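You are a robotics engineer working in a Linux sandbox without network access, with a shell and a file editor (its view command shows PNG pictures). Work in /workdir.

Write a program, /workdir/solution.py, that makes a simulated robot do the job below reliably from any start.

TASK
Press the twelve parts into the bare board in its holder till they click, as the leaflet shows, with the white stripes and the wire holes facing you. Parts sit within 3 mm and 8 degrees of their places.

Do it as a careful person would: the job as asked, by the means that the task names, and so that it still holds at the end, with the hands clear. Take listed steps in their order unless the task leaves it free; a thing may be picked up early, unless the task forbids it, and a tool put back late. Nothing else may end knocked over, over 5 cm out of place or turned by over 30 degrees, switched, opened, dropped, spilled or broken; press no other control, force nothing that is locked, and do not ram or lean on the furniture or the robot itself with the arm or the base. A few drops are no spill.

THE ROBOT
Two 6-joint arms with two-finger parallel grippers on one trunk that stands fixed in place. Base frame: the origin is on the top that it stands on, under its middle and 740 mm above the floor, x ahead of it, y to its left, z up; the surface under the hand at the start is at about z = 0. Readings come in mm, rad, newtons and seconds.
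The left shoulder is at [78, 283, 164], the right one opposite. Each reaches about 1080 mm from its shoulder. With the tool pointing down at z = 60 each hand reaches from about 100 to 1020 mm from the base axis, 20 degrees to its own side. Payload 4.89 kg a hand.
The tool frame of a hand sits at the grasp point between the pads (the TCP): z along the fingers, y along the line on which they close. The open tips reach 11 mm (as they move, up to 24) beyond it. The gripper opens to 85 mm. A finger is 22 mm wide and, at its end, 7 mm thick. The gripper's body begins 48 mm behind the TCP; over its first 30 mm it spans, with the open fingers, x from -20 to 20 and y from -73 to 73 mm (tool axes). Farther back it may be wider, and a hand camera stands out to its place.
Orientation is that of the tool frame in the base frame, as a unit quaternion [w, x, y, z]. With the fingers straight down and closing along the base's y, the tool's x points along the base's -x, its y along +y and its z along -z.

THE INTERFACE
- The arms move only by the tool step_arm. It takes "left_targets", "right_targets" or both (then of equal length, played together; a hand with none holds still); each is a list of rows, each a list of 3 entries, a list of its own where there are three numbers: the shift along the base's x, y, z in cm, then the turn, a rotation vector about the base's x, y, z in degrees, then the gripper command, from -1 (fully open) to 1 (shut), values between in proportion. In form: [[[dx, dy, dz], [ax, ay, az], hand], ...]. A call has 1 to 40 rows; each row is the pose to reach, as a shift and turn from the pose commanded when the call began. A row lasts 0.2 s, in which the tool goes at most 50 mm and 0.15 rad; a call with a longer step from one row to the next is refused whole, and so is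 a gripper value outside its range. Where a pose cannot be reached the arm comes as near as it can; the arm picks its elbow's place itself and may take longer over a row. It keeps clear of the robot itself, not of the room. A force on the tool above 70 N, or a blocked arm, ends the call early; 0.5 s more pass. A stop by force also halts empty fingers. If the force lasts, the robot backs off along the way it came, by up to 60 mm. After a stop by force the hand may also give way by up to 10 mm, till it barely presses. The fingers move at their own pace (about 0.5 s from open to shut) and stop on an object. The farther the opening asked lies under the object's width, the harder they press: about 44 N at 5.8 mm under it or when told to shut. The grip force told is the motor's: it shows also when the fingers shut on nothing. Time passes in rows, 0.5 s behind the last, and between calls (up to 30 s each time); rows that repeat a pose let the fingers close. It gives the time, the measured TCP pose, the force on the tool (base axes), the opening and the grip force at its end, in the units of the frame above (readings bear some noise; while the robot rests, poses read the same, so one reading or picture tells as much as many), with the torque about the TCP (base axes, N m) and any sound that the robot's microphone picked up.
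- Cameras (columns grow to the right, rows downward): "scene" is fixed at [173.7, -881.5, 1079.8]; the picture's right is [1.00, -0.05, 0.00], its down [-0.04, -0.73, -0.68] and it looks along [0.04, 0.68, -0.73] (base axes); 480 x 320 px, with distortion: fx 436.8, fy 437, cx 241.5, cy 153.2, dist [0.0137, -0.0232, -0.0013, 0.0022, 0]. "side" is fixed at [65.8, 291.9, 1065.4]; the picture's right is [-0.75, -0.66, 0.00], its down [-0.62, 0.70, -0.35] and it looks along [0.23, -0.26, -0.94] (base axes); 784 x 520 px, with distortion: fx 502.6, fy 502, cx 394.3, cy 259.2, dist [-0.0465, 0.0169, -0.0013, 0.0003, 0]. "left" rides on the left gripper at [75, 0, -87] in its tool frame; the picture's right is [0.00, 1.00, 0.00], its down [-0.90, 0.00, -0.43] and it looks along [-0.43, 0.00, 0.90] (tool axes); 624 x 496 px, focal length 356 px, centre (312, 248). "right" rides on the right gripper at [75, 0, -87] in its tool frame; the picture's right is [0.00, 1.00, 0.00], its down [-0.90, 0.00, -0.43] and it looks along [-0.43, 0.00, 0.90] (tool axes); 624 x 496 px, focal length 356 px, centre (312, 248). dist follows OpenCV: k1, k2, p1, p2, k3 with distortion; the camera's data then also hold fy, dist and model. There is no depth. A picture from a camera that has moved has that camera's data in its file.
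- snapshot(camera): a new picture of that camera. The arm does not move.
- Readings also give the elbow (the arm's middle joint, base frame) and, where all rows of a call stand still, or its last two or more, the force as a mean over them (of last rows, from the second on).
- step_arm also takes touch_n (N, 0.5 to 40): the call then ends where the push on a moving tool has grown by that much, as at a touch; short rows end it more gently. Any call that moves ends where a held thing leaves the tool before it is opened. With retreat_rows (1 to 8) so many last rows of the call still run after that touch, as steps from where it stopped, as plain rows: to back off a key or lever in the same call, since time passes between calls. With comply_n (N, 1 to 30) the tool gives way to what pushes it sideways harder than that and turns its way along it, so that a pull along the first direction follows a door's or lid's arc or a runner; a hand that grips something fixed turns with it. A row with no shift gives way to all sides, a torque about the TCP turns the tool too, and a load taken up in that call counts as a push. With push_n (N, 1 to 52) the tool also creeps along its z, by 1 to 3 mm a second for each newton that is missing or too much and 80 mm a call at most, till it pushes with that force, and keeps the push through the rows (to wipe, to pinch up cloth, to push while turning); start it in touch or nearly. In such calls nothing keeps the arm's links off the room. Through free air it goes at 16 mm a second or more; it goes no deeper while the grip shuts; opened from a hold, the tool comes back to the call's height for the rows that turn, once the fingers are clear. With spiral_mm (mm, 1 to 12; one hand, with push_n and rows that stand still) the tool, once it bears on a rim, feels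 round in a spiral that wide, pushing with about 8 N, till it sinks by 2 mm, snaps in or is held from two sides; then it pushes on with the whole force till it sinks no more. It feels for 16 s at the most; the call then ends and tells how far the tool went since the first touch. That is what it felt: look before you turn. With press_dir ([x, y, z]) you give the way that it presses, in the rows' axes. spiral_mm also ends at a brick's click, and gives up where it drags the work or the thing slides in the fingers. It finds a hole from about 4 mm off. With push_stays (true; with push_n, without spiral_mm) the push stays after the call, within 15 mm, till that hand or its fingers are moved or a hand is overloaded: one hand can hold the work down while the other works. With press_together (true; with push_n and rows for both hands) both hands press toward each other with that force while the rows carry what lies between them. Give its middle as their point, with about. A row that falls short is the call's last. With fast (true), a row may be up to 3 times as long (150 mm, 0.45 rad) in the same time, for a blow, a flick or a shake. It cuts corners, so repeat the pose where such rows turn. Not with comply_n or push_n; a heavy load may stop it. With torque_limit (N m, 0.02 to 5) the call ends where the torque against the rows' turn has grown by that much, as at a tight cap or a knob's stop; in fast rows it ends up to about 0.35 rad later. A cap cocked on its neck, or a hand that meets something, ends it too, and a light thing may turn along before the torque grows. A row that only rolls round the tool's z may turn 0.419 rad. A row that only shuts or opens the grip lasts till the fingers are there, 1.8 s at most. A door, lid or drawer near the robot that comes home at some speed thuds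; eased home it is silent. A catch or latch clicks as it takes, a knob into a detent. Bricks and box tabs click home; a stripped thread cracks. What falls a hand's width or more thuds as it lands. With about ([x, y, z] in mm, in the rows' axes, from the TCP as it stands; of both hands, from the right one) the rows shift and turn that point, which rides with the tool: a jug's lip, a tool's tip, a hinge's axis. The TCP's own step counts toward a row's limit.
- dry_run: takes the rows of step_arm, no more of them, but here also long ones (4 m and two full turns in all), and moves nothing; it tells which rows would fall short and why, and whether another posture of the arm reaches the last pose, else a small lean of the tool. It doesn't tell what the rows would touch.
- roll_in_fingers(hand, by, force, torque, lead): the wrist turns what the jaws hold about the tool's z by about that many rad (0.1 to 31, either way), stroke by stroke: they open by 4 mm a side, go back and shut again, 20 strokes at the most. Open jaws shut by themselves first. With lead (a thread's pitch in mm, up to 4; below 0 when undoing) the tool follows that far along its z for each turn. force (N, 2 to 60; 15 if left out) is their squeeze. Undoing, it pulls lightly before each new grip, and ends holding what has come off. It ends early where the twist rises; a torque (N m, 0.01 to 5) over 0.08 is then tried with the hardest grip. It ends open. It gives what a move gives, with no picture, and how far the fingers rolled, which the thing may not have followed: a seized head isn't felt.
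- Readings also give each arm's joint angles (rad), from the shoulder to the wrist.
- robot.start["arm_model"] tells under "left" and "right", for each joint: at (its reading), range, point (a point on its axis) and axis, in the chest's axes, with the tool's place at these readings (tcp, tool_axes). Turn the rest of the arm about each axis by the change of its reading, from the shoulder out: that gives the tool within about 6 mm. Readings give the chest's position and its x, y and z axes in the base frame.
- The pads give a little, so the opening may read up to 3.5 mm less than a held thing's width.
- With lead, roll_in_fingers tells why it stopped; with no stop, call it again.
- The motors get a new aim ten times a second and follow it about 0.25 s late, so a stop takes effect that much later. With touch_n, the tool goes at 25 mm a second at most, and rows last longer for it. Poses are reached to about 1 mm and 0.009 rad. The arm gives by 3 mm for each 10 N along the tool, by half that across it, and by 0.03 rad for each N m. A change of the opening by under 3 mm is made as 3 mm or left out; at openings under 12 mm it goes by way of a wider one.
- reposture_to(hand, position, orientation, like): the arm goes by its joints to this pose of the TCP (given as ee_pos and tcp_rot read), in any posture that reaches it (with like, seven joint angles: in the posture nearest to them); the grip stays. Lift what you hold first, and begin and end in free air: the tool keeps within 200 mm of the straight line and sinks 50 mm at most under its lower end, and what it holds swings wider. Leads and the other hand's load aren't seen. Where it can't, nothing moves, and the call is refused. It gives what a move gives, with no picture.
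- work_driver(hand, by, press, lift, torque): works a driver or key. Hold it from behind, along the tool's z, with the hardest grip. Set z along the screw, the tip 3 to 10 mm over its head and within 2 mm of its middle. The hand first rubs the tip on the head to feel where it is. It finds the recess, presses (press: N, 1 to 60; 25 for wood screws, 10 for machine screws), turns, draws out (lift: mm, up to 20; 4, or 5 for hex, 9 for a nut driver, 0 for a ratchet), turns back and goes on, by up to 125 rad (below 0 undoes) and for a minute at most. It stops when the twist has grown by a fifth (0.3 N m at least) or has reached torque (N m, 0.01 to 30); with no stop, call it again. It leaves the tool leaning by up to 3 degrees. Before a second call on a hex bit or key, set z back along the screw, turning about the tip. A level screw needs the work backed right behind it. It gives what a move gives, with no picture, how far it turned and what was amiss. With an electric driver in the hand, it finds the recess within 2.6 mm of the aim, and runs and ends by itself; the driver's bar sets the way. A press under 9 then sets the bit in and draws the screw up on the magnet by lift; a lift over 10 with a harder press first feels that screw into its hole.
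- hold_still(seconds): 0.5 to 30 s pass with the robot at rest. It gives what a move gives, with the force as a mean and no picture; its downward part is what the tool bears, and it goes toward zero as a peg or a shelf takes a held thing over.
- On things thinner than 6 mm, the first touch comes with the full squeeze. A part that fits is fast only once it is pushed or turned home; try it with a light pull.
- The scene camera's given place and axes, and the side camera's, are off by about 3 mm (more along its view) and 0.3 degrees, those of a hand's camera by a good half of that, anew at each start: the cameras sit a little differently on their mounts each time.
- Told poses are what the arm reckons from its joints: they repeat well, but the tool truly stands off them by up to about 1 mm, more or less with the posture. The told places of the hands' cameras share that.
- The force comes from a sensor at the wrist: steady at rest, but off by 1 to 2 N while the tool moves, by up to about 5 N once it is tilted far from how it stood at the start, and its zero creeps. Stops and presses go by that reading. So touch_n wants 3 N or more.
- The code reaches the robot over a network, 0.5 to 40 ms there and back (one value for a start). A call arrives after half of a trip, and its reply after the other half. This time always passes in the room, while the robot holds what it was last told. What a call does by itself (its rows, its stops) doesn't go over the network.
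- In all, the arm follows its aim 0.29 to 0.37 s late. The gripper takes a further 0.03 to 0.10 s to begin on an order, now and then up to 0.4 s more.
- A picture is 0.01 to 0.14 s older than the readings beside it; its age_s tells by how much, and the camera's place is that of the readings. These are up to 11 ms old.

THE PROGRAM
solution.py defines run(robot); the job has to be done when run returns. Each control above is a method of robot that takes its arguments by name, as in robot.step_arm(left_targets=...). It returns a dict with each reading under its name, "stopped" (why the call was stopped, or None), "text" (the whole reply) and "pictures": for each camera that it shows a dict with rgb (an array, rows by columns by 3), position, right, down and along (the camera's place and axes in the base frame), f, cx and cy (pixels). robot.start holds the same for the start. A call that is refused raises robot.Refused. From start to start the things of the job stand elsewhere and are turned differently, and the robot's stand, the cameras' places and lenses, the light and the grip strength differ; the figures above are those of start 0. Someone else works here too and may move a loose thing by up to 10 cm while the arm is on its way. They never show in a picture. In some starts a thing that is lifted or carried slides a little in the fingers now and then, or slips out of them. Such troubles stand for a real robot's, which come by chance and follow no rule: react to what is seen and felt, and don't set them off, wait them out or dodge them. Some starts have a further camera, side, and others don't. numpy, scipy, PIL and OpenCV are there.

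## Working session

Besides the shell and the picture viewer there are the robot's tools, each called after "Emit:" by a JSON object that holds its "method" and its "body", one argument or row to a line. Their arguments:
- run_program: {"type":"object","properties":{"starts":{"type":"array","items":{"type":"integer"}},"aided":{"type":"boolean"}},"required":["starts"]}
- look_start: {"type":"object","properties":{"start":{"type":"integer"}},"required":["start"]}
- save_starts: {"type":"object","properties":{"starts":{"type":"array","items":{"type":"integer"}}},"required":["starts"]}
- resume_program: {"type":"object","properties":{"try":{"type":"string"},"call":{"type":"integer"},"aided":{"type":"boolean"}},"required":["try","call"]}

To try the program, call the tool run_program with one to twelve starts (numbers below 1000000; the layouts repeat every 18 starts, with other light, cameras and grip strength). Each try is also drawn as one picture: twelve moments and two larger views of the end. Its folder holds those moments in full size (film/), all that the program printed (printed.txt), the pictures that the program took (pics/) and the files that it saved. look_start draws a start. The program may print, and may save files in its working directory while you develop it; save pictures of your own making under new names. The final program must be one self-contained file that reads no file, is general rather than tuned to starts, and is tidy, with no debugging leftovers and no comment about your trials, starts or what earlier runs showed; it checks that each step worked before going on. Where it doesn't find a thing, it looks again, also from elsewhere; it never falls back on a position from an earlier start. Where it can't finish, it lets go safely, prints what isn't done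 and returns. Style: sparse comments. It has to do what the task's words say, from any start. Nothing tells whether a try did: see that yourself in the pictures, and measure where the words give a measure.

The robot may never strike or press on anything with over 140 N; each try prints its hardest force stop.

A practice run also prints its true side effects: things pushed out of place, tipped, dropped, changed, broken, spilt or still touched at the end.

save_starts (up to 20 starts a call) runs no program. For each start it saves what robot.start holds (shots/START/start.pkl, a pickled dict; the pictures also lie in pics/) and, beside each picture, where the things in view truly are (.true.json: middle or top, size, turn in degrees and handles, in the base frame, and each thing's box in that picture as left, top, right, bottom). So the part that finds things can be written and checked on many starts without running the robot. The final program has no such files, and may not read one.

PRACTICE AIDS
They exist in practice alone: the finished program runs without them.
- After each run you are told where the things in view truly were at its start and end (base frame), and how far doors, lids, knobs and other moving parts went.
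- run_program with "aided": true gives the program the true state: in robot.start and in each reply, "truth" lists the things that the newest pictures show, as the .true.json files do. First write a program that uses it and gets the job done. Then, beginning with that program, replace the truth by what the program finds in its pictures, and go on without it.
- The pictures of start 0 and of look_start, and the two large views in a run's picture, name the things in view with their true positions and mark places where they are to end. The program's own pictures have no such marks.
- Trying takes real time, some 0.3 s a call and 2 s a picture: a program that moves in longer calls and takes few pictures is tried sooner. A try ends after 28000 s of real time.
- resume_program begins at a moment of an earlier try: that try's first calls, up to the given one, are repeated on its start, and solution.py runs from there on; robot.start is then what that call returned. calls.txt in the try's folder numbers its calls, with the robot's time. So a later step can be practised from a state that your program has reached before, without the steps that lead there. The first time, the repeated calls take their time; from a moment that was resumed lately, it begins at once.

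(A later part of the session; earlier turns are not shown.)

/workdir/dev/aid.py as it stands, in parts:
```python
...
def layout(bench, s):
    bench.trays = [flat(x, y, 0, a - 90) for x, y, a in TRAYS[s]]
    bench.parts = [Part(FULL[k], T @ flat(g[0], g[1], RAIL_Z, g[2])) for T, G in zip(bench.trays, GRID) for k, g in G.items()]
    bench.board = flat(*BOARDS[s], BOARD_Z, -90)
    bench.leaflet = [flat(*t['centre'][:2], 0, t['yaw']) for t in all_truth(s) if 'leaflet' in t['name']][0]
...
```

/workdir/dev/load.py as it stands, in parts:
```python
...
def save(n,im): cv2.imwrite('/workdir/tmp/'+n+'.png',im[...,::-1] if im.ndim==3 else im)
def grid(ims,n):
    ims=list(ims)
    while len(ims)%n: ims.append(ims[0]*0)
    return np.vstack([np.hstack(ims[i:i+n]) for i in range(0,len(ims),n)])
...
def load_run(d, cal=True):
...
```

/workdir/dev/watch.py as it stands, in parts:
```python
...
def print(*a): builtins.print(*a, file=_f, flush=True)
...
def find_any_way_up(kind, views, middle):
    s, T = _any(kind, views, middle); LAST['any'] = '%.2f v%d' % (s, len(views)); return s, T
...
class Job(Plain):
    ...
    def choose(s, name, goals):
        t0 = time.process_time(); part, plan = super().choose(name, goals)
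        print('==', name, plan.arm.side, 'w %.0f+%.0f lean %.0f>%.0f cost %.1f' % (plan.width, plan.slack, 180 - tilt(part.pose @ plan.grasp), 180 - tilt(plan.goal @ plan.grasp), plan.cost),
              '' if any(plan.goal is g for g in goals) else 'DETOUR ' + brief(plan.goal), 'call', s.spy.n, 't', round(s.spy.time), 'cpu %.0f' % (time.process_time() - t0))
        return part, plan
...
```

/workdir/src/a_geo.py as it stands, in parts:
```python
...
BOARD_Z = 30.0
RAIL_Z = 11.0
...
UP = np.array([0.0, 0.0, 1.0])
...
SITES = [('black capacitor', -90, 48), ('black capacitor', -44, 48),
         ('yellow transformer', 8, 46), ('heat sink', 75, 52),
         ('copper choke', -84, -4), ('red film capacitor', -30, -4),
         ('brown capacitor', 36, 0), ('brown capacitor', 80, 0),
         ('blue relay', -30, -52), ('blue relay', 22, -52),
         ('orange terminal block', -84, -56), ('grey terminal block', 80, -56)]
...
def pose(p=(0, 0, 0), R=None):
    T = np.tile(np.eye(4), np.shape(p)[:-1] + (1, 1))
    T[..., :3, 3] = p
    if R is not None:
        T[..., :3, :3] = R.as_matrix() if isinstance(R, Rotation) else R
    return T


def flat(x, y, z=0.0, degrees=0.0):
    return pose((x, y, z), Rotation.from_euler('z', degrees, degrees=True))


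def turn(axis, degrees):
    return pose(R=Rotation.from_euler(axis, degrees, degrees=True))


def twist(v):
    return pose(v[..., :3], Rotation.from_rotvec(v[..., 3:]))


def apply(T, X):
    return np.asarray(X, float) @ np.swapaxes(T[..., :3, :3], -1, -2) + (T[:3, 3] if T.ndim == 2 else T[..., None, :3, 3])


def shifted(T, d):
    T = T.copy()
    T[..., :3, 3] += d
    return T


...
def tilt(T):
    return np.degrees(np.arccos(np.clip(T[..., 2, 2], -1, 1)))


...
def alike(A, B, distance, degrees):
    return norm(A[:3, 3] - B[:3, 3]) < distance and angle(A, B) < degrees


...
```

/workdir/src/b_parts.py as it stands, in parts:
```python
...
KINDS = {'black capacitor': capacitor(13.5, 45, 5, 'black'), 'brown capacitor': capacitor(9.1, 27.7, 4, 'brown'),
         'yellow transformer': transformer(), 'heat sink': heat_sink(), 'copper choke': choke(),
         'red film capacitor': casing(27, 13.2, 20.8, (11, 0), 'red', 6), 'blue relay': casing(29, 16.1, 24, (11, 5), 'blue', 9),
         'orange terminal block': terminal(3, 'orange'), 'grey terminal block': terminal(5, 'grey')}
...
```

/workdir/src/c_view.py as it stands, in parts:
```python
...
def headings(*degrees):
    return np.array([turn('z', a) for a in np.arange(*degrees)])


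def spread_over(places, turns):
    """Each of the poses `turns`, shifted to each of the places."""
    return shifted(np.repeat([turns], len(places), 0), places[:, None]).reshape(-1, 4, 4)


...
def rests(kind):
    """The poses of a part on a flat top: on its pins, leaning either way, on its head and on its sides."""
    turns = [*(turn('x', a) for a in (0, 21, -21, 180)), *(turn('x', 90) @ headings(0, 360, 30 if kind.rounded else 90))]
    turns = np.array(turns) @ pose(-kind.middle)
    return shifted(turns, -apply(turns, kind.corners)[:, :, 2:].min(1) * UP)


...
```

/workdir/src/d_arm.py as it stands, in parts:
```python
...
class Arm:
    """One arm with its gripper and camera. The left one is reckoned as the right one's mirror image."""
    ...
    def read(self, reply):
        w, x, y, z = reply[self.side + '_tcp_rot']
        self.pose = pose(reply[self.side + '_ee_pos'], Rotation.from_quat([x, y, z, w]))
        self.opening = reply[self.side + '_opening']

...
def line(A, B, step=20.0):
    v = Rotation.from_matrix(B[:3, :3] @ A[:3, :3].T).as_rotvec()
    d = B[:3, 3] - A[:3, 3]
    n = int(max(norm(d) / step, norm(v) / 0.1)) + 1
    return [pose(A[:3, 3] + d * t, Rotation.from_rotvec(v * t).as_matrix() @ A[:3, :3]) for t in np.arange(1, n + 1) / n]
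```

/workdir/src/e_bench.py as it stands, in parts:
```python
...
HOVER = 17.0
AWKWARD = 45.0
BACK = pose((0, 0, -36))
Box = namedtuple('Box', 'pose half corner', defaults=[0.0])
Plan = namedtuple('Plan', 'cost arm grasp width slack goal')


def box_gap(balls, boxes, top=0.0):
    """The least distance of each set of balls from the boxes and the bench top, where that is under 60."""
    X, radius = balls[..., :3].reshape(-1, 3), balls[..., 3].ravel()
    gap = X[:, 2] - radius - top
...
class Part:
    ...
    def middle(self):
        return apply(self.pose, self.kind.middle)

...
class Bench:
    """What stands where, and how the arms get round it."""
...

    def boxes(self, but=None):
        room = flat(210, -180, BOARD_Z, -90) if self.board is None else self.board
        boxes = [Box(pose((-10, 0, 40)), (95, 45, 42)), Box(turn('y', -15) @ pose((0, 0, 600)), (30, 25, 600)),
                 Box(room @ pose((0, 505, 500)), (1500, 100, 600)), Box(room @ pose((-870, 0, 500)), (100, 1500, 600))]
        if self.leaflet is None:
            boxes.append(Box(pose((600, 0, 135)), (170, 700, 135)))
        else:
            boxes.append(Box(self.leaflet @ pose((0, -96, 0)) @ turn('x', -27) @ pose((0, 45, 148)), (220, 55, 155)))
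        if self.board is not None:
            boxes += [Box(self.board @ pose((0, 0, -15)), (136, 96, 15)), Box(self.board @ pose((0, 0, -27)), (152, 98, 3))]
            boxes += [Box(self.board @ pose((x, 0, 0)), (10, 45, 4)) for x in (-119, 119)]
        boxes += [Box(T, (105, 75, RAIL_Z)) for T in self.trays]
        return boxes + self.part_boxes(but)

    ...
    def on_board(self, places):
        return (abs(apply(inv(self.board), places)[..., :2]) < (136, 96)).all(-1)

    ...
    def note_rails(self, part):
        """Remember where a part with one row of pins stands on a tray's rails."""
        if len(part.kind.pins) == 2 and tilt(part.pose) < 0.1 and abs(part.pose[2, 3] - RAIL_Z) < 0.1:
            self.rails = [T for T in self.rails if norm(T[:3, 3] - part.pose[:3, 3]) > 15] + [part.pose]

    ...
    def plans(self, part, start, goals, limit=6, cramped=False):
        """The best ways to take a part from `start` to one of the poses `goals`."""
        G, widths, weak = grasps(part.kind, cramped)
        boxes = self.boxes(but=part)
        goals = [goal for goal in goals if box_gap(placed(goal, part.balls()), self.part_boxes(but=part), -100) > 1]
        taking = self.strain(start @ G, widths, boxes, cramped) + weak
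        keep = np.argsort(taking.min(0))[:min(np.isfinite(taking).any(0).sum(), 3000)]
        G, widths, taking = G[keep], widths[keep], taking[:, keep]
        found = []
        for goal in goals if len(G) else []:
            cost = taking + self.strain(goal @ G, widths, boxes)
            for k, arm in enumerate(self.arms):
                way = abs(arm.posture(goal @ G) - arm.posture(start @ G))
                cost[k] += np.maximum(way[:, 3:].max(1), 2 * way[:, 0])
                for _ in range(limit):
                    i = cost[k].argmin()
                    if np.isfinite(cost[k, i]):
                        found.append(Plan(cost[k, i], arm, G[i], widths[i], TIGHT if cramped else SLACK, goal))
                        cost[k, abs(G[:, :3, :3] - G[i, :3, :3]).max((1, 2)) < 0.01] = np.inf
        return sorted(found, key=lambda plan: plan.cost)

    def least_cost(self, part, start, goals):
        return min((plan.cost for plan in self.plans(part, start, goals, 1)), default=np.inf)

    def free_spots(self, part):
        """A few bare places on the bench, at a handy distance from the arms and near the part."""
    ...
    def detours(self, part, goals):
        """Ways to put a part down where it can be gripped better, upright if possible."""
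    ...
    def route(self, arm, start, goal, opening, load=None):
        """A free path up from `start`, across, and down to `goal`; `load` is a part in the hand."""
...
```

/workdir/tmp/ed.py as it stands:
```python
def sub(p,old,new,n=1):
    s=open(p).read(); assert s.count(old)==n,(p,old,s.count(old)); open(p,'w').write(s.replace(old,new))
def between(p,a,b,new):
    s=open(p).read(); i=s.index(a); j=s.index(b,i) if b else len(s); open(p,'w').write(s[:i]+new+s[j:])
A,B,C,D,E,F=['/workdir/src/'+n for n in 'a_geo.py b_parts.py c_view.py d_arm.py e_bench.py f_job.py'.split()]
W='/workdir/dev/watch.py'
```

```bash
cd /workdir && cat > tmp/p86.py <<'E'
exec(open('/workdir/dev/load.py').read())
class R: start=pickle.load(open('shots/3/start.pkl','rb'))
arms=[Arm(R,s) for s in('left','right')]
for a in arms: a.pose=a.rest
b=Bench(arms); layout(b,14)
for name,x,y in SITES[:2]:
    ps=[p for p in b.parts if p.name==name and p.state=='loose']
    p=max(ps,key=lambda p:p.pose[1,3]); b.note_rails(p); p.pose=b.board@pose((x,y,0)); p.state='seated'
name,x,y=SITES[2]
site=b.board@pose((x,y,0)); goals=[site,site@turn('z',180)]
p=[p for p in b.parts if p.name==name][0]
V=[v for v in load_run('024_start86') if v.tag=='exam' and 225<v.l['n']<=254]
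s,T=find_any_way_up(p.kind,V,np.array([379,678,21.])); print(s,T); p.pose=T
pickle.dump(T,open('tmp/T86.pkl','wb'))
spots=b.free_spots(p)
stands=spread_over(spots, headings(0,180,45)@rests(p.kind)[0])
print('spots',spots[:,:2].tolist(),'onward',np.round([b.least_cost(p,T,goals) for T in stands]),'to stands',np.round([b.least_cost(p,p.pose,[T]) for T in stands]),'direct',b.least_cost(p,p.pose,goals))
for plan in islice(b.detours(p,goals),30):
    arm, take, put = plan.arm, p.pose @ plan.grasp, plan.goal @ plan.grasp
    p.arm, p.grasp, p.width = arm, plan.grasp, plan.width
    there = b.route(arm, arm.pose, take @ BACK, plan.width + plan.slack)
    on = b.route(arm, shifted(take, 10 * UP), shifted(put, HOVER * UP), plan.width, p)
    print('%.0f'%plan.cost, arm.side, plan.width, plan.goal[:3,3].round(), round(tilt(plan.goal)), 'lean',round(180-tilt(take)),round(180-tilt(put)), bool(there), bool(on))
E
python tmp/p86.py
```

```text
0.5411578685045242 [[  0.    -0.69  -0.72 392.24]
 [ -0.01   0.72  -0.69 688.49]
 [  1.     0.01  -0.01  20.78]
 [  0.     0.     0.     1.  ]]
spots [[380.0, 680.0], [220.0, 720.0], [420.0, -240.0]] onward [3. 3. 3. 3. 4. 4. 4. 4. 2. 2. 2. 2.] to stands [inf inf inf inf inf inf inf inf inf inf inf inf] direct inf
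1 left 34 [391. 691.  21.] 90 lean 1 0 True True
1 left 34 [391. 691.  21.] 90 lean 10 10 True True
1 left 34 [396. 680.  21.] 90 lean 1 0 True True
1 left 34 [380. 696.  21.] 90 lean 1 0 True True
2 left 34 [380. 696.  21.] 90 lean 10 10 True True
2 left 34 [396. 680.  21.] 90 lean 10 10 True True
2 left 34 [391. 669.  21.] 90 lean 1 0 True True
2 left 34 [369. 691.  21.] 90 lean 1 0 True True
3 left 34 [369. 691.  21.] 90 lean 10 10 True True
3 left 34 [391. 669.  21.] 90 lean 10 10 True True
3 left 34 [380. 664.  21.] 90 lean 1 0 True True
3 left 34 [364. 680.  21.] 90 lean 1 0 True True
3 left 34 [364. 680.  21.] 90 lean 10 10 True True
4 left 34 [380. 664.  21.] 90 lean 10 10 True True
4 left 34 [369. 669.  21.] 90 lean 1 0 True True
4 left 34 [369. 669.  21.] 90 lean 10 10 True True
2 left 34 [209. 731.  21.] 90 lean 1 0 True True
2 left 34 [236. 720.  21.] 90 lean 1 0 True True
2 left 34 [236. 720.  21.] 90 lean 10 10 True True
2 left 34 [209. 731.  21.] 90 lean 10 10 True True
3 left 34 [204. 720.  21.] 90 lean 1 0 True True
3 left 34 [231. 709.  21.] 90 lean 1 0 True True
3 left 34 [204. 720.  21.] 90 lean 10 10 True True
3 left 34 [231. 709.  21.] 90 lean 10 10 True True
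3 left 34 [209. 709.  21.] 90 lean 1 0 True True
4 left 34 [209. 709.  21.] 90 lean 10 10 True True
8 left 34 [ 431. -251.   21.] 90 lean 10 10 True True
8 left 34 [ 420. -256.   21.] 90 lean 10 10 True True
8 left 34 [ 420. -256.   21.] 90 lean 10 10 True True
8 left 34 [ 420. -224.   21.] 90 lean 10 10 True True
```

```bash
cd /workdir && python - <<'E'
exec(open('/workdir/tmp/ed.py').read())
between(E,"    def detours(self","    def route(self",'''    def detours(self, part, goals):
        """Ways to put a part down where it can be gripped better, upright if possible."""
        spots, onward = self.free_spots(part), {}

        def cost_from(T, ends):
            if T.tobytes() not in onward:
                onward[T.tobytes()] = np.inf if alike(T, part.pose, 12, 15) else self.least_cost(part, T, ends)
            return onward[T.tobytes()]

        def ranked(places, ends, limit, cramped):
            plans = [plan for plan in self.plans(part, part.pose, places, limit, cramped) if cost_from(plan.goal, ends) < 60]
            return sorted(plans, key=lambda plan: plan.cost + cost_from(plan.goal, ends))

        if len(part.kind.pins) == 2:
            stands = [T @ half for T in self.rails for half in headings(0, 360, 180)]
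        else:
            stands = spread_over(spots, headings(0, 180, 45) @ rests(part.kind)[0])
        stands = [T for T in stands if cost_from(T, goals) < AWKWARD - 10]
        sides = rests(part.kind)[4:]
        sides = sides[np.argsort(-sides[:, 2, :3] @ part.pose[2, :3])[:3 if abs(part.pose[2, 2]) < 0.7 else 4]]
        sides = (headings(0, 360, 45)[:, None] @ sides).reshape(-1, 4, 4)
        for cramped in (False, True):
            yield from ranked(stands, goals, 6, cramped)
            for spot in spots:
                yield from ranked(spread_over(spot[None], sides), stands or goals, 2, cramped)

''')
E
sed -i 's/^V=.*$//; s/^s,T=find.*$/p.pose=T=pickle.load(open("tmp\/T86.pkl","rb")); t=time.time()/; s/^print(.spots.*$//; s/^pickle.dump.*$//' tmp/p86.py; echo 'print(time.time()-t)' >> tmp/p86.py; sed -i 's/islice(b.detours(p,goals),30)/islice(b.detours(p,goals),6)/' tmp/p86.py; OMP_NUM_THREADS=1 python tmp/p86.py; cat tmp/g1.py | head -50
```

```text
1 left 34 [380. 696.  21.] 90 lean 1 0 True True
2 left 34 [380. 696.  21.] 90 lean 10 10 True True
1 left 34 [396. 680.  21.] 90 lean 1 0 True True
2 left 34 [369. 691.  21.] 90 lean 1 0 True True
3 left 34 [369. 691.  21.] 90 lean 10 10 True True
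2 left 34 [396. 680.  21.] 90 lean 10 10 True True
5.411097526550293
exec(open('/workdir/dev/load.py').read())
import sys
rng=np.random.default_rng(0); ims=[]
def gap(b,k,T):
    X=apply(T,np.vstack([k.corners,k.faces[0][::5]])); return box_gap(np.c_[X,0*X[:,0]][None],b.part_boxes(),-100)[0]
def test(b,k,T):
    r=[]
    global SLACK
    for cr,SLACK,need in ((False,11,.8),(True,11,.8),(True,7,.3)):
        if r and r[-1]: r.append(True); continue
        G,W,weak=grasps(k,cr); A=T@G; ok=(180-tilt(A)<63)&(abs(A[:,2,1])<.45)
        r.append((b.hand_room(A[ok],W[ok],b.boxes())>need).any())
    return r
bad=[]
for n,(name,x,y) in list(enumerate(SITES))[2+int(sys.argv[1])::2]:
    b=Bench([]); b.board=flat(310,20,BOARD_Z,-90); b.leaflet=flat(600,0,0,-90)
    for m,u,v in SITES[:n]:
        p=Part(m,b.board@pose((u,v,0))); p.state='seated'; b.parts.append(p)
    k=KINDS[name]; res=[]
    if n==7: print('case',test(b,k,GT30:=pose((324,63,39))@turn('z',-46)@turn('x',90)@turn('z',0)),apply(GT30,k.middle))
    while len(res)<60:
        R=rests(k)[rng.integers(4,len(rests(k)))]
        T=b.board@flat(x+rng.normal()*45,y+rng.normal()*45,0,rng.uniform(0,360))@R; p=Part(name,T)
        if (abs(apply(inv(b.board),p.middle)[:2])>(108,75)).any() or gap(b,k,T)<0: continue
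        d=unit(np.cross(T[:3,2],UP))*rng.choice([-1,1]) if k.rounded else unit(np.r_[rng.normal(size=2),0])
        for _ in range(60 if k.rounded else 10):
            if gap(b,k,shifted(T,d))<0 or (abs(apply(inv(b.board),apply(T,k.middle))[:2])>(108,75)).any(): break
            T=shifted(T,d)
        res.append(test(b,k,T))
        if not res[-1][-1]: bad.append((n,T))
    print(name,np.mean(res,0).round(2),len(grasps(k,False)[0]),len(grasps(k,True)[0]))
pickle.dump(bad,open('tmp/bad%s.pkl'%sys.argv[1],'wb'))
```

```bash
cd /workdir && cat > tmp/loop.py <<'E'
exec(open('/workdir/dev/load.py').read())
import sys
class R: start=pickle.load(open('shots/3/start.pkl','rb'))
class J(Job):
    def __init__(s):
        s.arms=[Arm(R,x) for x in('left','right')]; s.bench=Bench(s.arms); s.failed=[]
        for a in s.arms: a.pose=a.rest; a.can_follow=lambda *a:True
    def take_turn(s,arm): pass
def gap(b,k,T,but):
    X=apply(T,np.vstack([k.corners,k.faces[0][::5]]))
    boxes=b.boxes(but); keep=[x for x in boxes if not any(x.pose is t for t in b.trays)]
    return box_gap(np.c_[X,0*X[:,0]][None],keep,-100)[0]
def make(seed):
    rng=np.random.default_rng(seed); j=J(); b=j.bench; L=int(rng.integers(18)); layout(b,L); n=int(rng.integers(12))
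    for name,x,y in SITES[:n]:
        p=[p for p in b.parts if p.name==name and p.state=='loose'][0]; b.note_rails(p); p.pose=b.board@pose((x,y,0)); p.state='seated'
    name,x,y=SITES[n]; site=b.board@pose((x,y,0)); goals=[site] if KINDS[name].front is not None else [site,site@turn('z',180)]
    ps=[p for p in b.parts if p.name==name and p.state=='loose']; p=ps[rng.integers(len(ps))]
    for q in b.parts:
        if q.state=='loose': b.note_rails(q)
    for q in ps:
        if q is not p: q.state='lost'
    k=p.kind; home=p.middle
    while True:
        t=rng.uniform(0,1) if rng.random()<.5 else 0
        c=home+(site[:3,3]-home)*t+np.r_[rng.normal(size=2)*55,0]; c[2]=0
        if min(norm(c-a.base) for a in j.arms)<115 or c[0]<30: continue
        z=BOARD_Z if b.on_board(c) else 3 if any((abs(apply(inv(T),c)[:2])<(105,75)).all() for T in b.trays) else 0
        i=rng.integers(3,len(rests(k))) if not k.rounded else rng.integers(4,len(rests(k)))
        T=flat(c[0],c[1],z+.2,rng.uniform(0,360))@rests(k)[i]
        if gap(b,k,T,p)<0: continue
        if z==3 and not any((abs(apply(inv(t),apply(T,k.corners))[:,:2])<(103,73)).all() for t in b.trays): continue
        if z==0 and any((abs(apply(inv(t),apply(T,k.corners))[:,:2])<(105,75)).all(1).any() for t in b.trays): continue
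        p.pose=T; return j,p,goals,L,n,rng,z
def trial(seed):
    j,p,goals,L,n,rng,z=make(seed); t0=time.time(); out=[]; first=p.middle.round(),round(float(tilt(p.pose)))
    for step in range(7):
        try: part,plan=j.choose(p.name,goals)
        except Trouble as e: out.append('NONE'); break
        out.append('%s%d:%.0f'%(plan.arm.side[0],plan.slack,plan.cost))
        if any(plan.goal is g for g in goals): out.append('ok'); break
        p.pose=plan.goal@twist(np.r_[rng.normal(size=3)*.5,rng.normal(size=3)*.01]) if tilt(plan.goal)>1 else shifted(plan.goal,np.r_[rng.normal(size=2)*.7,0])
    print(seed,'L',L,'n',n,p.name[:6],'z',z,*first,*out,'%.0fs'%(time.time()-t0),flush=True)
if __name__=='__main__':
    for s in range(int(sys.argv[1]),int(sys.argv[2])): trial(s)
E
(OMP_NUM_THREADS=1 timeout 560 python tmp/loop.py 0 60 > tmp/l0.txt 2>&1 &) ; OMP_NUM_THREADS=1 timeout 560 python tmp/loop.py 100 160 > tmp/l1.txt 2>&1; sleep 5; cat tmp/l0.txt tmp/l1.txt | wc -l; cat tmp/l0.txt tmp/l1.txt | awk '{print NF}' | sort -n | uniq -c;  cat tmp/l0.txt tmp/l1.txt | grep -v " ok "; cat tmp/l0.txt | head -20
```

```text
101
      2 14
      2 15
     20 16
     26 17
     32 18
     19 19
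1 L 8 n 6 brown  z 3 [ 336. -238.   12.] 90 NONE 13s
7 L 17 n 7 brown  z 3 [ 186. -253.   12.] 90 NONE 12s
41 L 11 n 11 grey t z 3 [ 209. -500.   10.] 90 NONE 4s
104 L 12 n 10 orange z 3 [215. 279.  10.] 90 NONE 3s
108 L 0 n 10 orange z 3 [285. 274.  10.] 90 NONE 3s
119 L 7 n 11 grey t z 3 [ 176. -186.   10.] 90 NONE 3s
147 L 1 n 11 grey t z 3 [ 224. -391.   10.] 90 NONE 3s
0 L 15 n 7 brown  z 3 [ 368. -338.   12.] 90 r6:49 r11:26 r11:2 ok 36s
1 L 8 n 6 brown  z 3 [ 336. -238.   12.] 90 NONE 13s
2 L 15 n 3 heat s z 30.0 [229.   8.  52.] 90 r11:20 r11:1 ok 5s
3 L 14 n 1 black  z 30.0 [312.  54.  44.] 90 l11:21 l11:2 ok 15s
4 L 13 n 11 grey t z 3 [ 250. -146.   20.] 90 r11:26 r11:1 ok 2s
5 L 12 n 9 blue r z 3 [ 150. -321.   18.] 90 r11:27 r11:2 ok 3s
6 L 8 n 6 brown  z 3 [ 316. -250.   12.] 90 r6:31 r11:25 r11:1 ok 32s
7 L 17 n 7 brown  z 3 [ 186. -253.   12.] 90 NONE 12s
8 L 12 n 3 heat s z 30.0 [341. -76.  52.] 90 r11:24 r11:0 ok 4s
9 L 7 n 10 orange z 3 [302. 375.  13.] 90 l11:15 l11:23 l11:2 ok 6s
10 L 13 n 11 grey t z 3 [ 185. -207.   16.] 180 r11:35 r11:21 l11:1 ok 6s
11 L 2 n 1 black  z 30.0 [204.  79.  44.] 90 r11:36 r11:4 ok 12s
12 L 11 n 3 heat s z 30.0 [ 352. -235.   52.] 90 r11:37 r11:20 r11:2 ok 9s
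13 L 16 n 10 orange z 3 [254. 469.  16.] 180 l11:45 l11:24 l11:5 ok 4s
14 L 2 n 9 blue r z 0 [  44. -169.   14.] 180 r11:31 r11:25 r11:3 ok 7s
15 L 16 n 8 blue r z 3 [ 199. -333.   18.] 90 r11:19 r11:23 r11:2 ok 6s
16 L 9 n 6 brown  z 30.0 [ 315. -145.   39.] 90 r11:26 r11:2 ok 11s
17 L 13 n 10 orange z 0 [196. 222.  10.] 90 l6:42 l11:26 l11:2 ok 9s
18 L 16 n 4 copper z 0 [269. 271.  16.] 90 l11:3 l11:19 l11:3 ok 6s
19 L 10 n 5 red fi z 3 [ 152. -175.   17.] 90 r6:97 r11:1 ok 4s
```

```bash
cd /workdir && sed -n 1,339p src/c_view.py
```

```text
# ---------------------------------------------------------------- pictures


class View:
    """A picture from a hand's camera."""

    def __init__(self, picture, arm, holding):
        self.rgb, self.focal, self.arm = picture['rgb'], picture['f'], arm
        self.centre = np.array([picture['cx'], picture['cy']])
        axes = Rotation.from_matrix(np.array([picture['right'], picture['down'], picture['along']]).T)
        self.told = pose(picture['position'], axes)
        self.tool, self.opening, self.holding, self.spread = arm.pose, arm.opening, holding, {}

    @property
    def camera(self):
        return self.told @ self.arm.mount

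    def project(self, X, camera=None):
        c = apply(inv(self.camera if camera is None else camera), X)
        return c[..., :2] / np.maximum(c[..., 2:], 1e-3) * self.focal + self.centre

    def plan(self, T, half_x, half_y, step):
        """The picture as it would lie in the plane of T, and that plane's coordinates."""
        U, V = np.meshgrid(span(half_x, step), span(half_y, step))
        q = self.project(apply(T, np.stack([U, V, 0 * U], -1))).astype(np.float32)
        return cv2.remap(self.rgb, q[..., 0], q[..., 1], cv2.INTER_CUBIC).astype(np.float32), U, V

    @cached_property
    def clear(self):
        """Where the picture shows something other than the gripper."""
        clear = np.zeros(self.rgb.shape[:2], np.float32)
        clear[2:-2, 2:-2] = 1
        y, z = self.opening / 2, tip(self.opening)
        pad = block(11.5, (y, y + 8), (z - 38, z + 0.5))
        link = np.vstack([block(13, (y + 2, y + 22), (z - 46, z - 36)), block(19, (y / 2 + 12, y / 4 + 62), (-76, -68))])
        for solid in (pad, link, pad * [1, -1, 1], link * [1, -1, 1], block(28, 45, (-75, -62))):
            cv2.fillConvexPoly(clear, cv2.convexHull(np.int32(self.project(apply(self.tool, solid)))), 0)
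        return np.maximum(clear, cv2.erode(clear * 0 + self.holding, None, borderValue=0))

    @cached_property
    def levels(self):
        return np.log(cv2.GaussianBlur(self.rgb / self.arm.white + 0.1, (0, 0), 0.8) / 1.1)

    @cached_property
    def paints(self):
        """How well each pixel matches each paint; the maps lie one below the other."""
        r, g, b = self.levels.transpose(2, 0, 1)
        marks = (r + g + b) / 3, np.hypot(r - g, b - g), np.degrees(np.arctan2(b - g, r - g))
        maps = []
        for limits in PAINTS.values():
            off = [np.maximum(low - mark, mark - high) / margin
                   for mark, low, high, margin in zip(marks, limits[::2], limits[1::2], (0.4, 0.18, 15))]
            maps.append(np.uint8(255 * np.clip(1 - np.max(off, 0), 0, 1) * self.clear))
        return np.vstack(maps)

    @cached_property
    def glints(self):
        """Positive near fine, light detail, negative elsewhere."""
        detail = cv2.dilate(cv2.morphologyEx(self.levels.mean(2), cv2.MORPH_TOPHAT, np.ones((9, 9))), np.ones((5, 5)))
        return np.clip(detail / 0.3 - 0.7, -0.4, 0.6) * self.clear

    def edges(self, blur):
        """The direction of the edges as a doubled angle, spread over `blur` pixels."""
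        if blur not in self.spread:
            if blur:
                field = cv2.GaussianBlur(self.edges(0)[..., :2], (0, 0), blur) * np.float32(np.hypot(1, blur / 1.1))
                field /= np.maximum(np.hypot(field[..., :1], field[..., 1:]), 1)
            else:
                dx, dy = (cv2.Scharr(self.levels, -1, k, 1 - k, scale=1 / 32) for k in (1, 0))
                xx, yy, xy = (dx * dx).mean(2), (dy * dy).mean(2), (dx * dy).mean(2)
                field = np.dstack([yy - xx, -2 * xy]) / (cv2.dilate(xx + yy, np.ones((5, 5))) + 0.03 ** 2)[..., None]
            self.spread[blur] = np.dstack([field * self.clear[..., None], self.clear])
        return self.spread[blur]

    def rate(self, sight, poses, tolerance):
        """For each pose of a shape: agreement of edges, paint and glints, and how much of the first two is in view."""
        lens = np.c_[np.eye(3, 2) * self.focal, np.r_[self.centre, 1], np.zeros(3)] @ inv(self.camera)
        u, v, depth = (np.float32(lens @ poses).reshape(-1, 4) @ sight.points).reshape(len(poses), 3, -1).transpose(1, 0, 2)
        depth = np.maximum(depth, 20)
        u, v, n, height = u / depth, v / depth, len(sight.length), len(self.rgb)
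        du, dv = u[:, n:2 * n] - u[:, :n], v[:, n:2 * n] - v[:, :n]
        blur = tolerance * self.focal / np.median(depth[:, 0])
        field = cv2.remap(self.edges(0 if blur < 1 else 2 ** round(np.log2(min(blur, 8)))), u[:, :n], v[:, :n], cv2.INTER_LINEAR)
        edge = (field[..., 0] * (du * du - dv * dv) + field[..., 1] * 2 * du * dv) / (du * du + dv * dv + 1e-6)
        m = 2 * n + len(sight.area)
        glint = cv2.remap(self.glints, u[:, m:], v[:, m:], cv2.INTER_LINEAR) if len(sight.glint) else u[:, m:]
        u, v = u[:, 2 * n:m], np.clip(v[:, 2 * n:m], 0, height - 1)
        paint = cv2.remap(self.paints, u, v + sight.paint * height, cv2.INTER_LINEAR)
        return np.array([edge @ sight.length, paint @ sight.area / 255, glint @ sight.glint, field[..., 2] @ sight.length,
                         cv2.remap(self.clear, u, v, cv2.INTER_LINEAR) @ sight.area])


# ---------------------------------------------------------------- finding things


def likeness(sums):
    seen = sums[[3, 4, 3]]
    return np.array([0.7, 0.3, 0.45]) @ (sums[:3] / np.maximum(seen, 0.3 + 0.7 * seen))


def scan(shape, views, poses, tolerance):
    """How well the views agree with each of many poses."""
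    sums = np.zeros((5, len(poses)))
    middles = apply(poses, shape.middle[None])[:, 0]
    for view in views:
        near = np.flatnonzero((abs(view.project(middles) / view.centre - 1) < 1.1 + shape.radius / 200).all(1))
        eye = np.einsum('pij,pi->pj', poses[near, :3, :3], view.camera[:3, 3] - middles[near])
        cells = np.round(unit(eye) * 4).astype(int)
        code = cells @ [1, 10, 100]
        for first in np.unique(code, return_index=True)[1]:
            same = near[code == code[first]]
            for i in np.array_split(same, len(same) // 2000 + 1):
                sums[:, i] += view.rate(shape.rough_sight(tuple(cells[first])), poses[i], tolerance)
    return likeness(sums)


def judge(shape, views, poses, tolerance=0.0):
    """Like scan, but exact, for poses near the first."""
    return likeness(sum(view.rate(shape.sight(apply(inv(poses[0]), view.camera[:3, 3])), poses, tolerance) for view in views))


def refine(shape, views, start, doubt, rounds=10):
    """The best pose near `start` and its score. The rows of `doubt` are likely errors, as twists of the shape."""
    random = np.random.default_rng(0)
    mean, spread = np.zeros(len(doubt)), np.eye(len(doubt))
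    reach = doubt * np.repeat([1, 0.6 * shape.radius], 3)

    def moved(steps):
        return start @ pose(shape.middle) @ twist(steps @ doubt) @ pose(-shape.middle)

    for _ in range(rounds):
        steps = mean + np.vstack([0 * mean, random.normal(size=(50 * len(mean), len(mean))) @ spread])
        score = judge(shape, views, moved(steps), 0.6 * norm(spread @ reach) / np.sqrt(len(mean))) - 0.003 * (steps ** 2).sum(1)
        best = steps[np.argsort(-score)[:6 * len(mean)]]
        spread = np.linalg.cholesky(0.75 * np.cov(best.T) + 0.2 * spread.T @ spread).T
        mean = best.mean(0)
    return judge(shape, views, moved(mean[None]))[0], moved(mean)


def level(shift, degrees):
    """The doubt about a thing that stands upright."""
    return np.diag([shift, shift, 0, 0, 0, np.radians(degrees)])[[0, 1, 5]]


def loose(shift, degrees):
    return np.diag(np.repeat([shift, np.radians(degrees)], 3))


def search(shape, views, poses, doubt, tries, per_place=8):
    """The best matches round the given poses, as (score, pose), best first."""
    step, tried = norm(doubt[0]), np.zeros(len(poses))
    score, found = scan(shape, views, poses, 0.8 * step), []
    while len(found) < tries and score.max() > -1:
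        T = poses[score.argmax()]
        found.append(refine(shape, views, T, doubt))
        off = norm(apply(poses, shape.middle[None])[:, 0] - apply(T, shape.middle), axis=1)
        tried += off < 4 * step
        score[(tried >= per_place) | (off < 4 * step) & ((poses[:, :3, :3] * T[:3, :3]).sum((1, 2)) > 2.5)] = -1
    return sorted(found, key=lambda match: -match[0])


def contrasts(pairs, views, poses):
    """For each pose and pair of points: how much lighter the first one looks, and how well both are seen."""
    X, normals = apply(poses, pairs[:, :3]), pairs[:, 3:] @ poses[:, :3, :3].transpose(0, 2, 1)
    contrast, weight = [], []
    for view in views:
        u, v = np.float32(view.project(X)).transpose(2, 0, 1)
        ray = view.camera[:3, 3] - X
        seen = np.maximum((unit(ray) * normals).sum(2) - 0.15, 0) * cv2.remap(view.clear, u, v, cv2.INTER_LINEAR)
        contrast.append(np.subtract(*np.split(cv2.remap(view.levels, u, v, cv2.INTER_CUBIC).mean(2), 2, 1)))
        weight.append(np.minimum(*np.split(seen * 250 / norm(ray, axis=2), 2, 1)))
    return np.hstack(contrast), np.hstack(weight) * 2 / len(pairs)


def facing(kind, views, T):
    """T turned to where the views show the stripe or the wire holes, and how plainly they do."""
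    turns = np.arange(0, 360, 6 if kind.rounded else 180)
    poses = T @ np.array([turn('z', a) for a in turns])
    contrast, weight = contrasts(kind.front, views, poses)
    vote = (weight * (np.clip(contrast / 0.35, -0.5, 1) - 0.45)).sum(1)
    best = vote.argmax()
    return poses[best], vote[best] - vote[abs((turns - turns[best] + 180) % 360 - 180) > 45].max()


def settle(kind, views, start, doubt, play=8):
    """Like refine; a round part is also turned, by the edges of its stripe and the cross on its top."""
    if not kind.rounded:
        return refine(kind, views, start, doubt)
    fits = []
    for spin in span(play, 8):
        poses = refine(kind, views, start @ turn('z', spin), doubt)[1] @ headings(-16, 17, 1)
        contrast, weight = contrasts(kind.lines, views, poses)
        lines = np.tanh(contrast / 0.3) @ weight.mean(0) - 0.0002 * span(16, 1) ** 2
        T = poses[lines.argmax()]
        score = judge(kind, views, T[None])[0]
        fits.append((score + 0.4 * lines.max() - 0.0005 * abs(spin), score, T))
    return max(fits, key=lambda fit: fit[0])[1:]


def find_in_hand(kind, view, T, height_known):
    """The pose of a held part that may have slid from T, or None.

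    One picture tells little along its line of sight; there the part is put where a slide makes it likeliest.
    """
    normal, ray = view.tool[:3, 1], unit(apply(T, kind.middle) - view.camera[:3, 3])
    moves = lattice(sorted(span(8, 2), key=abs), [0] if height_known else np.arange(0, 19, 2))
    slid = spread_over(moves[:, :1] * unit(np.cross(normal, UP)) - moves[:, 1:] * UP, T[None])
    start = slid[(judge(kind, [view], slid, 1.0) - abs(moves) @ [0.008, 0.003]).argmax()]
    r, y, z = np.array([ray, normal, UP]) @ T[:3, :3]
    doubt = np.c_[[3 * r, np.cross(r, y), 0.5 * y, 0 * y, 0 * y], [0 * y, 0 * y, 0 * y, 0.01 * z, 0.08 * y]]
    score, found = settle(kind, [view], start, doubt[:4 + height_known], 32)
    weight = np.array([4, 4, 0.7] if height_known else [1.2, 1.2, 5]) ** -2.0
    moved = apply(found, kind.middle) - apply(T, kind.middle)
    return shifted(found, -ray * (weight * ray @ moved) / (weight @ ray ** 2 + 0.08)) if score > 0.6 * kind.plain else None


def headings(*degrees):
    return np.array([turn('z', a) for a in np.arange(*degrees)])


def spread_over(places, turns):
    """Each of the poses `turns`, shifted to each of the places."""
    return shifted(np.repeat([turns], len(places), 0), places[:, None]).reshape(-1, 4, 4)


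def find_trays(views):
    places, trays = lattice(np.arange(60, 520, 9), span(720, 9), [0]), []
    for _ in range(2):
        score, T = search(TRAY, views, spread_over(places, headings(0, 180, 6)), level(7, 3), 3)[0]
        if score > 0.45:
            trays.append(T)
            places = places[norm(places - T[:3, 3], axis=1) > 150]
    return trays


def find_leaflet(views, board):
    places = apply(board, lattice(span(330, 9), np.arange(190, 400, 9), [-BOARD_Z]))
    score, T = search(LEAFLET, views, spread_over(places, turn('z', heading(board)) @ headings(-32, 33, 4)), level(8, 2), 4)[0]
    return T if score > 0.33 else None


@cache
def rests(kind):
    """The poses of a part on a flat top: on its pins, leaning either way, on its head and on its sides."""
    turns = [*(turn('x', a) for a in (0, 21, -21, 180)), *(turn('x', 90) @ headings(0, 360, 30 if kind.rounded else 90))]
    turns = np.array(turns) @ pose(-kind.middle)
    return shifted(turns, -apply(turns, kind.corners)[:, :, 2:].min(1) * UP)


def find_lying(kind, views, places):
    """Poses, likeliest first, in which a part may be resting at one of these places."""
    turns = rests(kind)[np.r_[:4, 4:len(rests(kind)):1 + kind.rounded]]
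    poses = spread_over(places, (headings(0, 360, 20)[:, None] @ turns).reshape(-1, 4, 4))
    return [T for score, T in search(kind, views, poses, loose(3, 9), 20, 3) if score > 0.95 * kind.plain]


def find_any_way_up(kind, views, middle):
    """The score and the pose of a part whose middle is known roughly."""
    turns = pose(np.zeros((2500, 3)), Rotation.random(2500, random_state=0)) @ pose(-kind.middle)
    poses = spread_over(middle + lattice(span(8, 4), span(8, 4), span(10, 5)), turns)
    best = search(kind, views, poses, loose(2.5, 8), 8)[0][1]
    ends = [turn('x', a) @ turn('y', b) for a, b in ((0, 0), (180, 0), (90, 0), (-90, 0), (0, 90), (0, -90))]
    flips = (np.array(ends[:2 if kind.rounded else 6])[:, None] @ headings(0, 360, 15 if kind.rounded else 90)).reshape(-1, 4, 4)
    body = pose((0, 0, kind.size[2] / 2))
    flips = best @ body @ flips @ inv(body)
    flips = flips[np.argsort([-judge(kind, views, T[None], 1.0)[0] for T in flips])[:8]]
    best = max((refine(kind, views, T, loose(1.2, 3)) for T in flips), key=lambda match: match[0])[1]
    return settle(kind, views, best, loose(0.8, 2))


# ---------------------------------------------------------------- the board


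def ring_score(view, T, half_x, half_y, step):
    """How much each place in the plane of T looks like a plated hole."""
    image, U, V = view.plan(T, half_x + 2.8, half_y + 2.8, step)
    r = np.hypot(*np.meshgrid(span(2.8, step), span(2.8, step)))
    ring = cv2.GaussianBlur(np.select([r < 1.3, r < 2.2], [0, 1], 0.3).astype(np.float32), (0, 0), 0.34 / step)
    n = len(ring) // 2
    return cv2.matchTemplate(image @ np.float32([0.5, 0.2, 0.3]), ring, cv2.TM_CCOEFF_NORMED), U[n:-n, n:-n], V[n:-n, n:-n]


def find_holes(view, board, reach):
    holes, pixels = [], []
    for hole in HOLES:
        T = board @ pose(hole)
        m, U, V = ring_score(view, T, reach, reach, 0.2)
        j, i = np.unravel_index(m.argmax(), m.shape)
        if m[j, i] > 0.8 and 0 < i < m.shape[1] - 1 and 0 < j < m.shape[0] - 1:
            du = 0.1 * (m[j, i - 1] - m[j, i + 1]) / (m[j, i - 1] - 2 * m[j, i] + m[j, i + 1])
            dv = 0.1 * (m[j - 1, i] - m[j + 1, i]) / (m[j - 1, i] - 2 * m[j, i] + m[j + 1, i])
            holes.append(hole)
            pixels.append(view.project(apply(T, [U[j, i] + du, V[j, i] + dv, 0])))
    return np.reshape(holes, (-1, 3)), np.reshape(pixels, (-1, 2))


def green_patch(views):
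    """The middle of the largest green area at the board's height."""
    green = 0
    for view in views:
        image, U, V = view.plan(flat(300, 0, BOARD_Z), 300, 600, 2.0)
        r, g, b = image.transpose(2, 0, 1)
        green = green | ((g > 1.25 * r + 5) & (g > 1.15 * b + 5)).astype(np.uint8)
    green = cv2.morphologyEx(green, cv2.MORPH_CLOSE, np.ones((5, 5)))
    cover = cv2.blur(green.astype(np.float32), (75, 115), borderType=cv2.BORDER_CONSTANT)
    best = cover > cover.max() - 0.02
    return np.array([300 + U[best].mean(), V[best].mean(), BOARD_Z]) if cover.max() > 0.25 else None


def match_board(view, near):
    """The board's pose from the pattern of its holes, or None."""
    m, U, V = ring_score(view, pose(near), 170, 200, 0.4)
    peak = (m > 0.75) & (m >= cv2.dilate(m, np.ones((9, 9))))
    rings = np.c_[U[peak], V[peak]] + near[:2]
    best, board = 11, None
    for yaw in range(0, 360 if len(rings) else 0):
        votes = (rings[:, None] - apply(turn('z', yaw), HOLES)[:, :2]).reshape(-1, 2)
        count = cKDTree(votes).query_ball_point(votes, 2.5, return_length=True)
        if count.max() > best:
            best = count.max()
            board = flat(*votes[norm(votes - votes[count.argmax()], axis=1) < 2.5].mean(0), BOARD_Z, yaw)
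    return board


def calibrate(views, boards):
    """The board's pose and the error of the camera's mount, from views of one hand turned different ways."""
    seen = [find_holes(view, board, 2.5) for view, board in zip(views, boards)]
    scale = np.array([1, 1, 1, 1 / 300, 1 / 300, 1 / 300])

    def misfit(x):
        board = boards[0] @ flat(x[0], x[1], 0, x[2] / 2)
        terms = [x[3:6] / 2, x[6:9] / 1.5, x[9:] / 0.15]
        for view, (holes, pixels), own in zip(views, seen, x[9:].reshape(-1, 6)):
            terms.append((view.project(apply(board, holes), view.told @ twist((x[3:9] + own) * scale)) - pixels).ravel() / 0.15)
        return np.concatenate(terms)

    x = least_squares(misfit, np.zeros(9 + 6 * len(views)), loss='soft_l1').x
    return boards[0] @ flat(x[0], x[1], 0, x[2] / 2), twist(x[3:9] * scale)
```

```bash
cd /workdir && cat > tmp/tray.py <<'E'
exec(open('/workdir/dev/load.py').read())
V=[v for v in load_run('024_start75') if v.tag=='tray']
print([(v.l['n'],v.arm.side) for v in V])
T=[flat(303,352,0,-73),flat(270,-291,0,-65)]
ims=[]
for v in V[-6:]:
    t=T[v.arm.side=='right']
    im,U,W=v.plan(t@pose((0,0,11)),112,82,0.4); im=np.uint8(np.clip(im[::-1]*1.9,0,255))
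    for x in range(-100,101,10): cv2.line(im,(int((x+112)/.4),0),(int((x+112)/.4),6 if x%50 else 14),(255,0,0))
    for y in range(-80,81,10): cv2.line(im,(0,int((82-y)/.4)),(6 if y%50 else 14,int((82-y)/.4)),(255,0,0))
    ims.append(im)
save('tray',grid(ims,3))
E
python tmp/tray.py; python - <<'E'
import json,glob
for f in sorted(glob.glob('/workdir/shots/3/pics/*.true.json')):
    for t in json.load(open(f))['things']:
        if 'tray' in t['name'] or 'relay' in t['name'] or 'brown' in t['name']: print(t)
    break
E
```

```text
[(59, 'left'), (62, 'left'), (67, 'left'), (72, 'right'), (75, 'right'), (80, 'right'), (156, 'right'), (159, 'right'), (164, 'right'), (169, 'left'), (172, 'left'), (177, 'left'), (265, 'right'), (268, 'right'), (273, 'right'), (278, 'left'), (281, 'left'), (286, 'left'), (353, 'right'), (356, 'right'), (361, 'right'), (366, 'left'), (369, 'left'), (374, 'left'), (524, 'right'), (527, 'right'), (532, 'right'), (537, 'left'), (540, 'left'), (545, 'left'), (764, 'right'), (767, 'right'), (772, 'right'), (777, 'left'), (780, 'left'), (785, 'left')]
{'name': 'brown capacitor', 'centre': [266.0, 341.0, 23.0], 'size': [18.0, 18.0, 32.0], 'yaw': 17.0, 'tilt': 0, 'foot_top_z': [7.0, 39.0]}
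{'name': 'brown capacitor', 'centre': [304.0, -274.0, 23.0], 'size': [18.0, 18.0, 32.0], 'yaw': -65.0, 'tilt': 0, 'foot_top_z': [7.0, 39.0]}
{'name': 'blue relay', 'centre': [339.0, 363.0, 21.0], 'size': [29.0, 16.0, 28.0], 'yaw': -73.0, 'tilt': 0, 'foot_top_z': [7.0, 35.0]}
{'name': 'blue relay', 'centre': [264.0, -368.0, 21.0], 'size': [29.0, 16.0, 28.0], 'yaw': -65.0, 'tilt': 0, 'foot_top_z': [7.0, 35.0]}
{'name': 'left parts tray', 'centre': [303.0, 352.0, 6.0], 'size': [210.0, 150.0, 11.0], 'yaw': -73.0, 'tilt': 0, 'foot_top_z': [0.0, 11.0], 'box': [213, 0, 421, 62]}
{'name': 'right parts tray', 'centre': [270.0, -291.0, 6.0], 'size': [210.0, 150.0, 11.0], 'yaw': -65.0, 'tilt': 0, 'foot_top_z': [0.0, 11.0]}
```

View /workdir/tmp/tray.png

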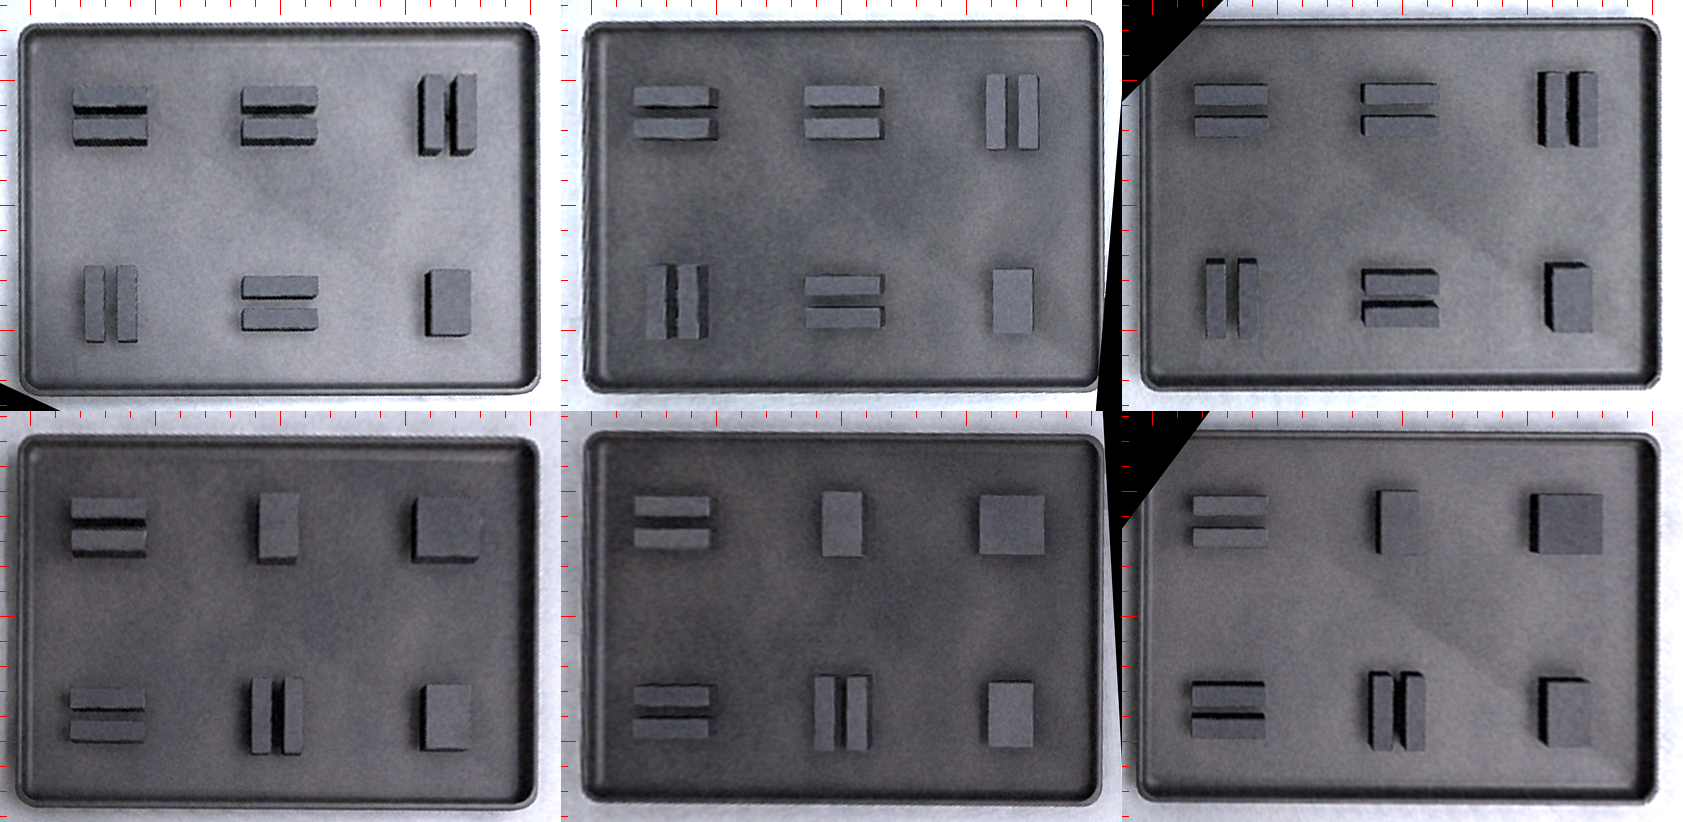

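```bash
cd /workdir && python - <<'E'
exec(open('/workdir/tmp/ed.py').read())
sub(E,"    def boxes(self, but=None):","    def boxes(self, but=None, fine=False):")
sub(E,"""        boxes += [Box(T, (105, 75, RAIL_Z)) for T in self.trays]
""","""        tray = TRAY_PIECES if fine else [((0, 0, 0), (105, 75, RAIL_Z), 0)]
        boxes += [Box(T @ pose(place), half, corner) for T in self.trays for place, half, corner in tray]
""")
sub(E,"""Plan = namedtuple('Plan', 'cost arm grasp width slack goal')
""","""Plan = namedtuple('Plan', 'cost arm grasp width slack goal')
# A tray's floor, its rim and the six rests on which the parts stand.
TRAY_PIECES = [((0, 0, 0), (105, 75, 3), 0),
               *(((x, 0, 0), (2, 75, 9), 0) for x in (-103, 103)), *(((0, y, 0), (105, 2, 9), 0) for y in (-73, 73)),
               *(((x, y, 0), (15, 15, RAIL_Z), 8) for x in (-68, 0, 68) for y in (-38, 38))]
""")
sub(E,"""        boxes = self.boxes(but=part)
        goals =""","""        boxes = self.boxes(part, cramped)
        goals =""")
sub('/workdir/tmp/loop.py',"boxes=b.boxes(but); keep=[x for x in boxes if not any(x.pose is t for t in b.trays)]","keep=b.boxes(but,True)")
E
(OMP_NUM_THREADS=1 timeout 570 python tmp/loop.py 0 60 > tmp/l0.txt 2>&1 &) ; OMP_NUM_THREADS=1 timeout 570 python tmp/loop.py 100 160 > tmp/l1.txt 2>&1; sleep 5; cat tmp/l0.txt tmp/l1.txt | wc -l;  cat tmp/l0.txt tmp/l1.txt | grep -v " ok "; cat tmp/l0.txt tmp/l1.txt | grep "[lr]6:"
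```

```text
105
0 L 15 n 7 brown  z 3 [ 326. -388.   12.] 90 r6:2 r11:25 r11:2 ok 40s
1 L 8 n 6 brown  z 3 [ 336. -238.   12.] 90 r6:24 r11:1 ok 15s
6 L 8 n 6 brown  z 3 [ 316. -250.   12.] 90 r6:28 r11:1 ok 15s
7 L 17 n 7 brown  z 3 [ 178. -143.   12.] 90 r6:1 r11:26 l11:2 ok 39s
15 L 16 n 8 blue r z 3 [ 189. -285.   18.] 90 r6:24 r11:2 ok 7s
17 L 13 n 10 orange z 0 [196. 222.  10.] 90 l6:42 l11:26 l11:2 ok 10s
19 L 10 n 5 red fi z 3 [ 152. -175.   17.] 90 r6:90 r11:2 ok 6s
45 L 16 n 6 brown  z 3 [ 206. -257.   12.] 90 r6:9 r11:24 r11:2 ok 32s
52 L 17 n 7 brown  z 3 [ 180. -129.   12.] 90 l6:23 r11:1 ok 14s
101 L 5 n 11 grey t z 0 [ 125. -297.    7.] 90 r6:70 r11:1 ok 5s
104 L 12 n 10 orange z 3 [215. 279.  10.] 90 l6:39 l11:43 l11:7 ok 9s
114 L 2 n 8 blue r z 0 [ 182. -192.   14.] 180 r6:28 r11:20 r11:2 ok 13s
117 L 2 n 10 orange z 0 [320. 173.  13.] 180 l6:45 l11:24 l11:2 ok 10s
128 L 12 n 7 brown  z 3 [ 235. -240.   12.] 90 r6:13 r11:27 r11:1 ok 29s
131 L 8 n 7 brown  z 3 [ 329. -294.   12.] 90 r6:31 r11:3 ok 14s
137 L 8 n 10 orange z 0 [246. 225.   7.] 90 l6:18 l11:45 l11:3 ok 9s
143 L 16 n 4 copper z 0 [171. 312.  11.] 90 l6:65 l11:42 l11:3 ok 8s
```

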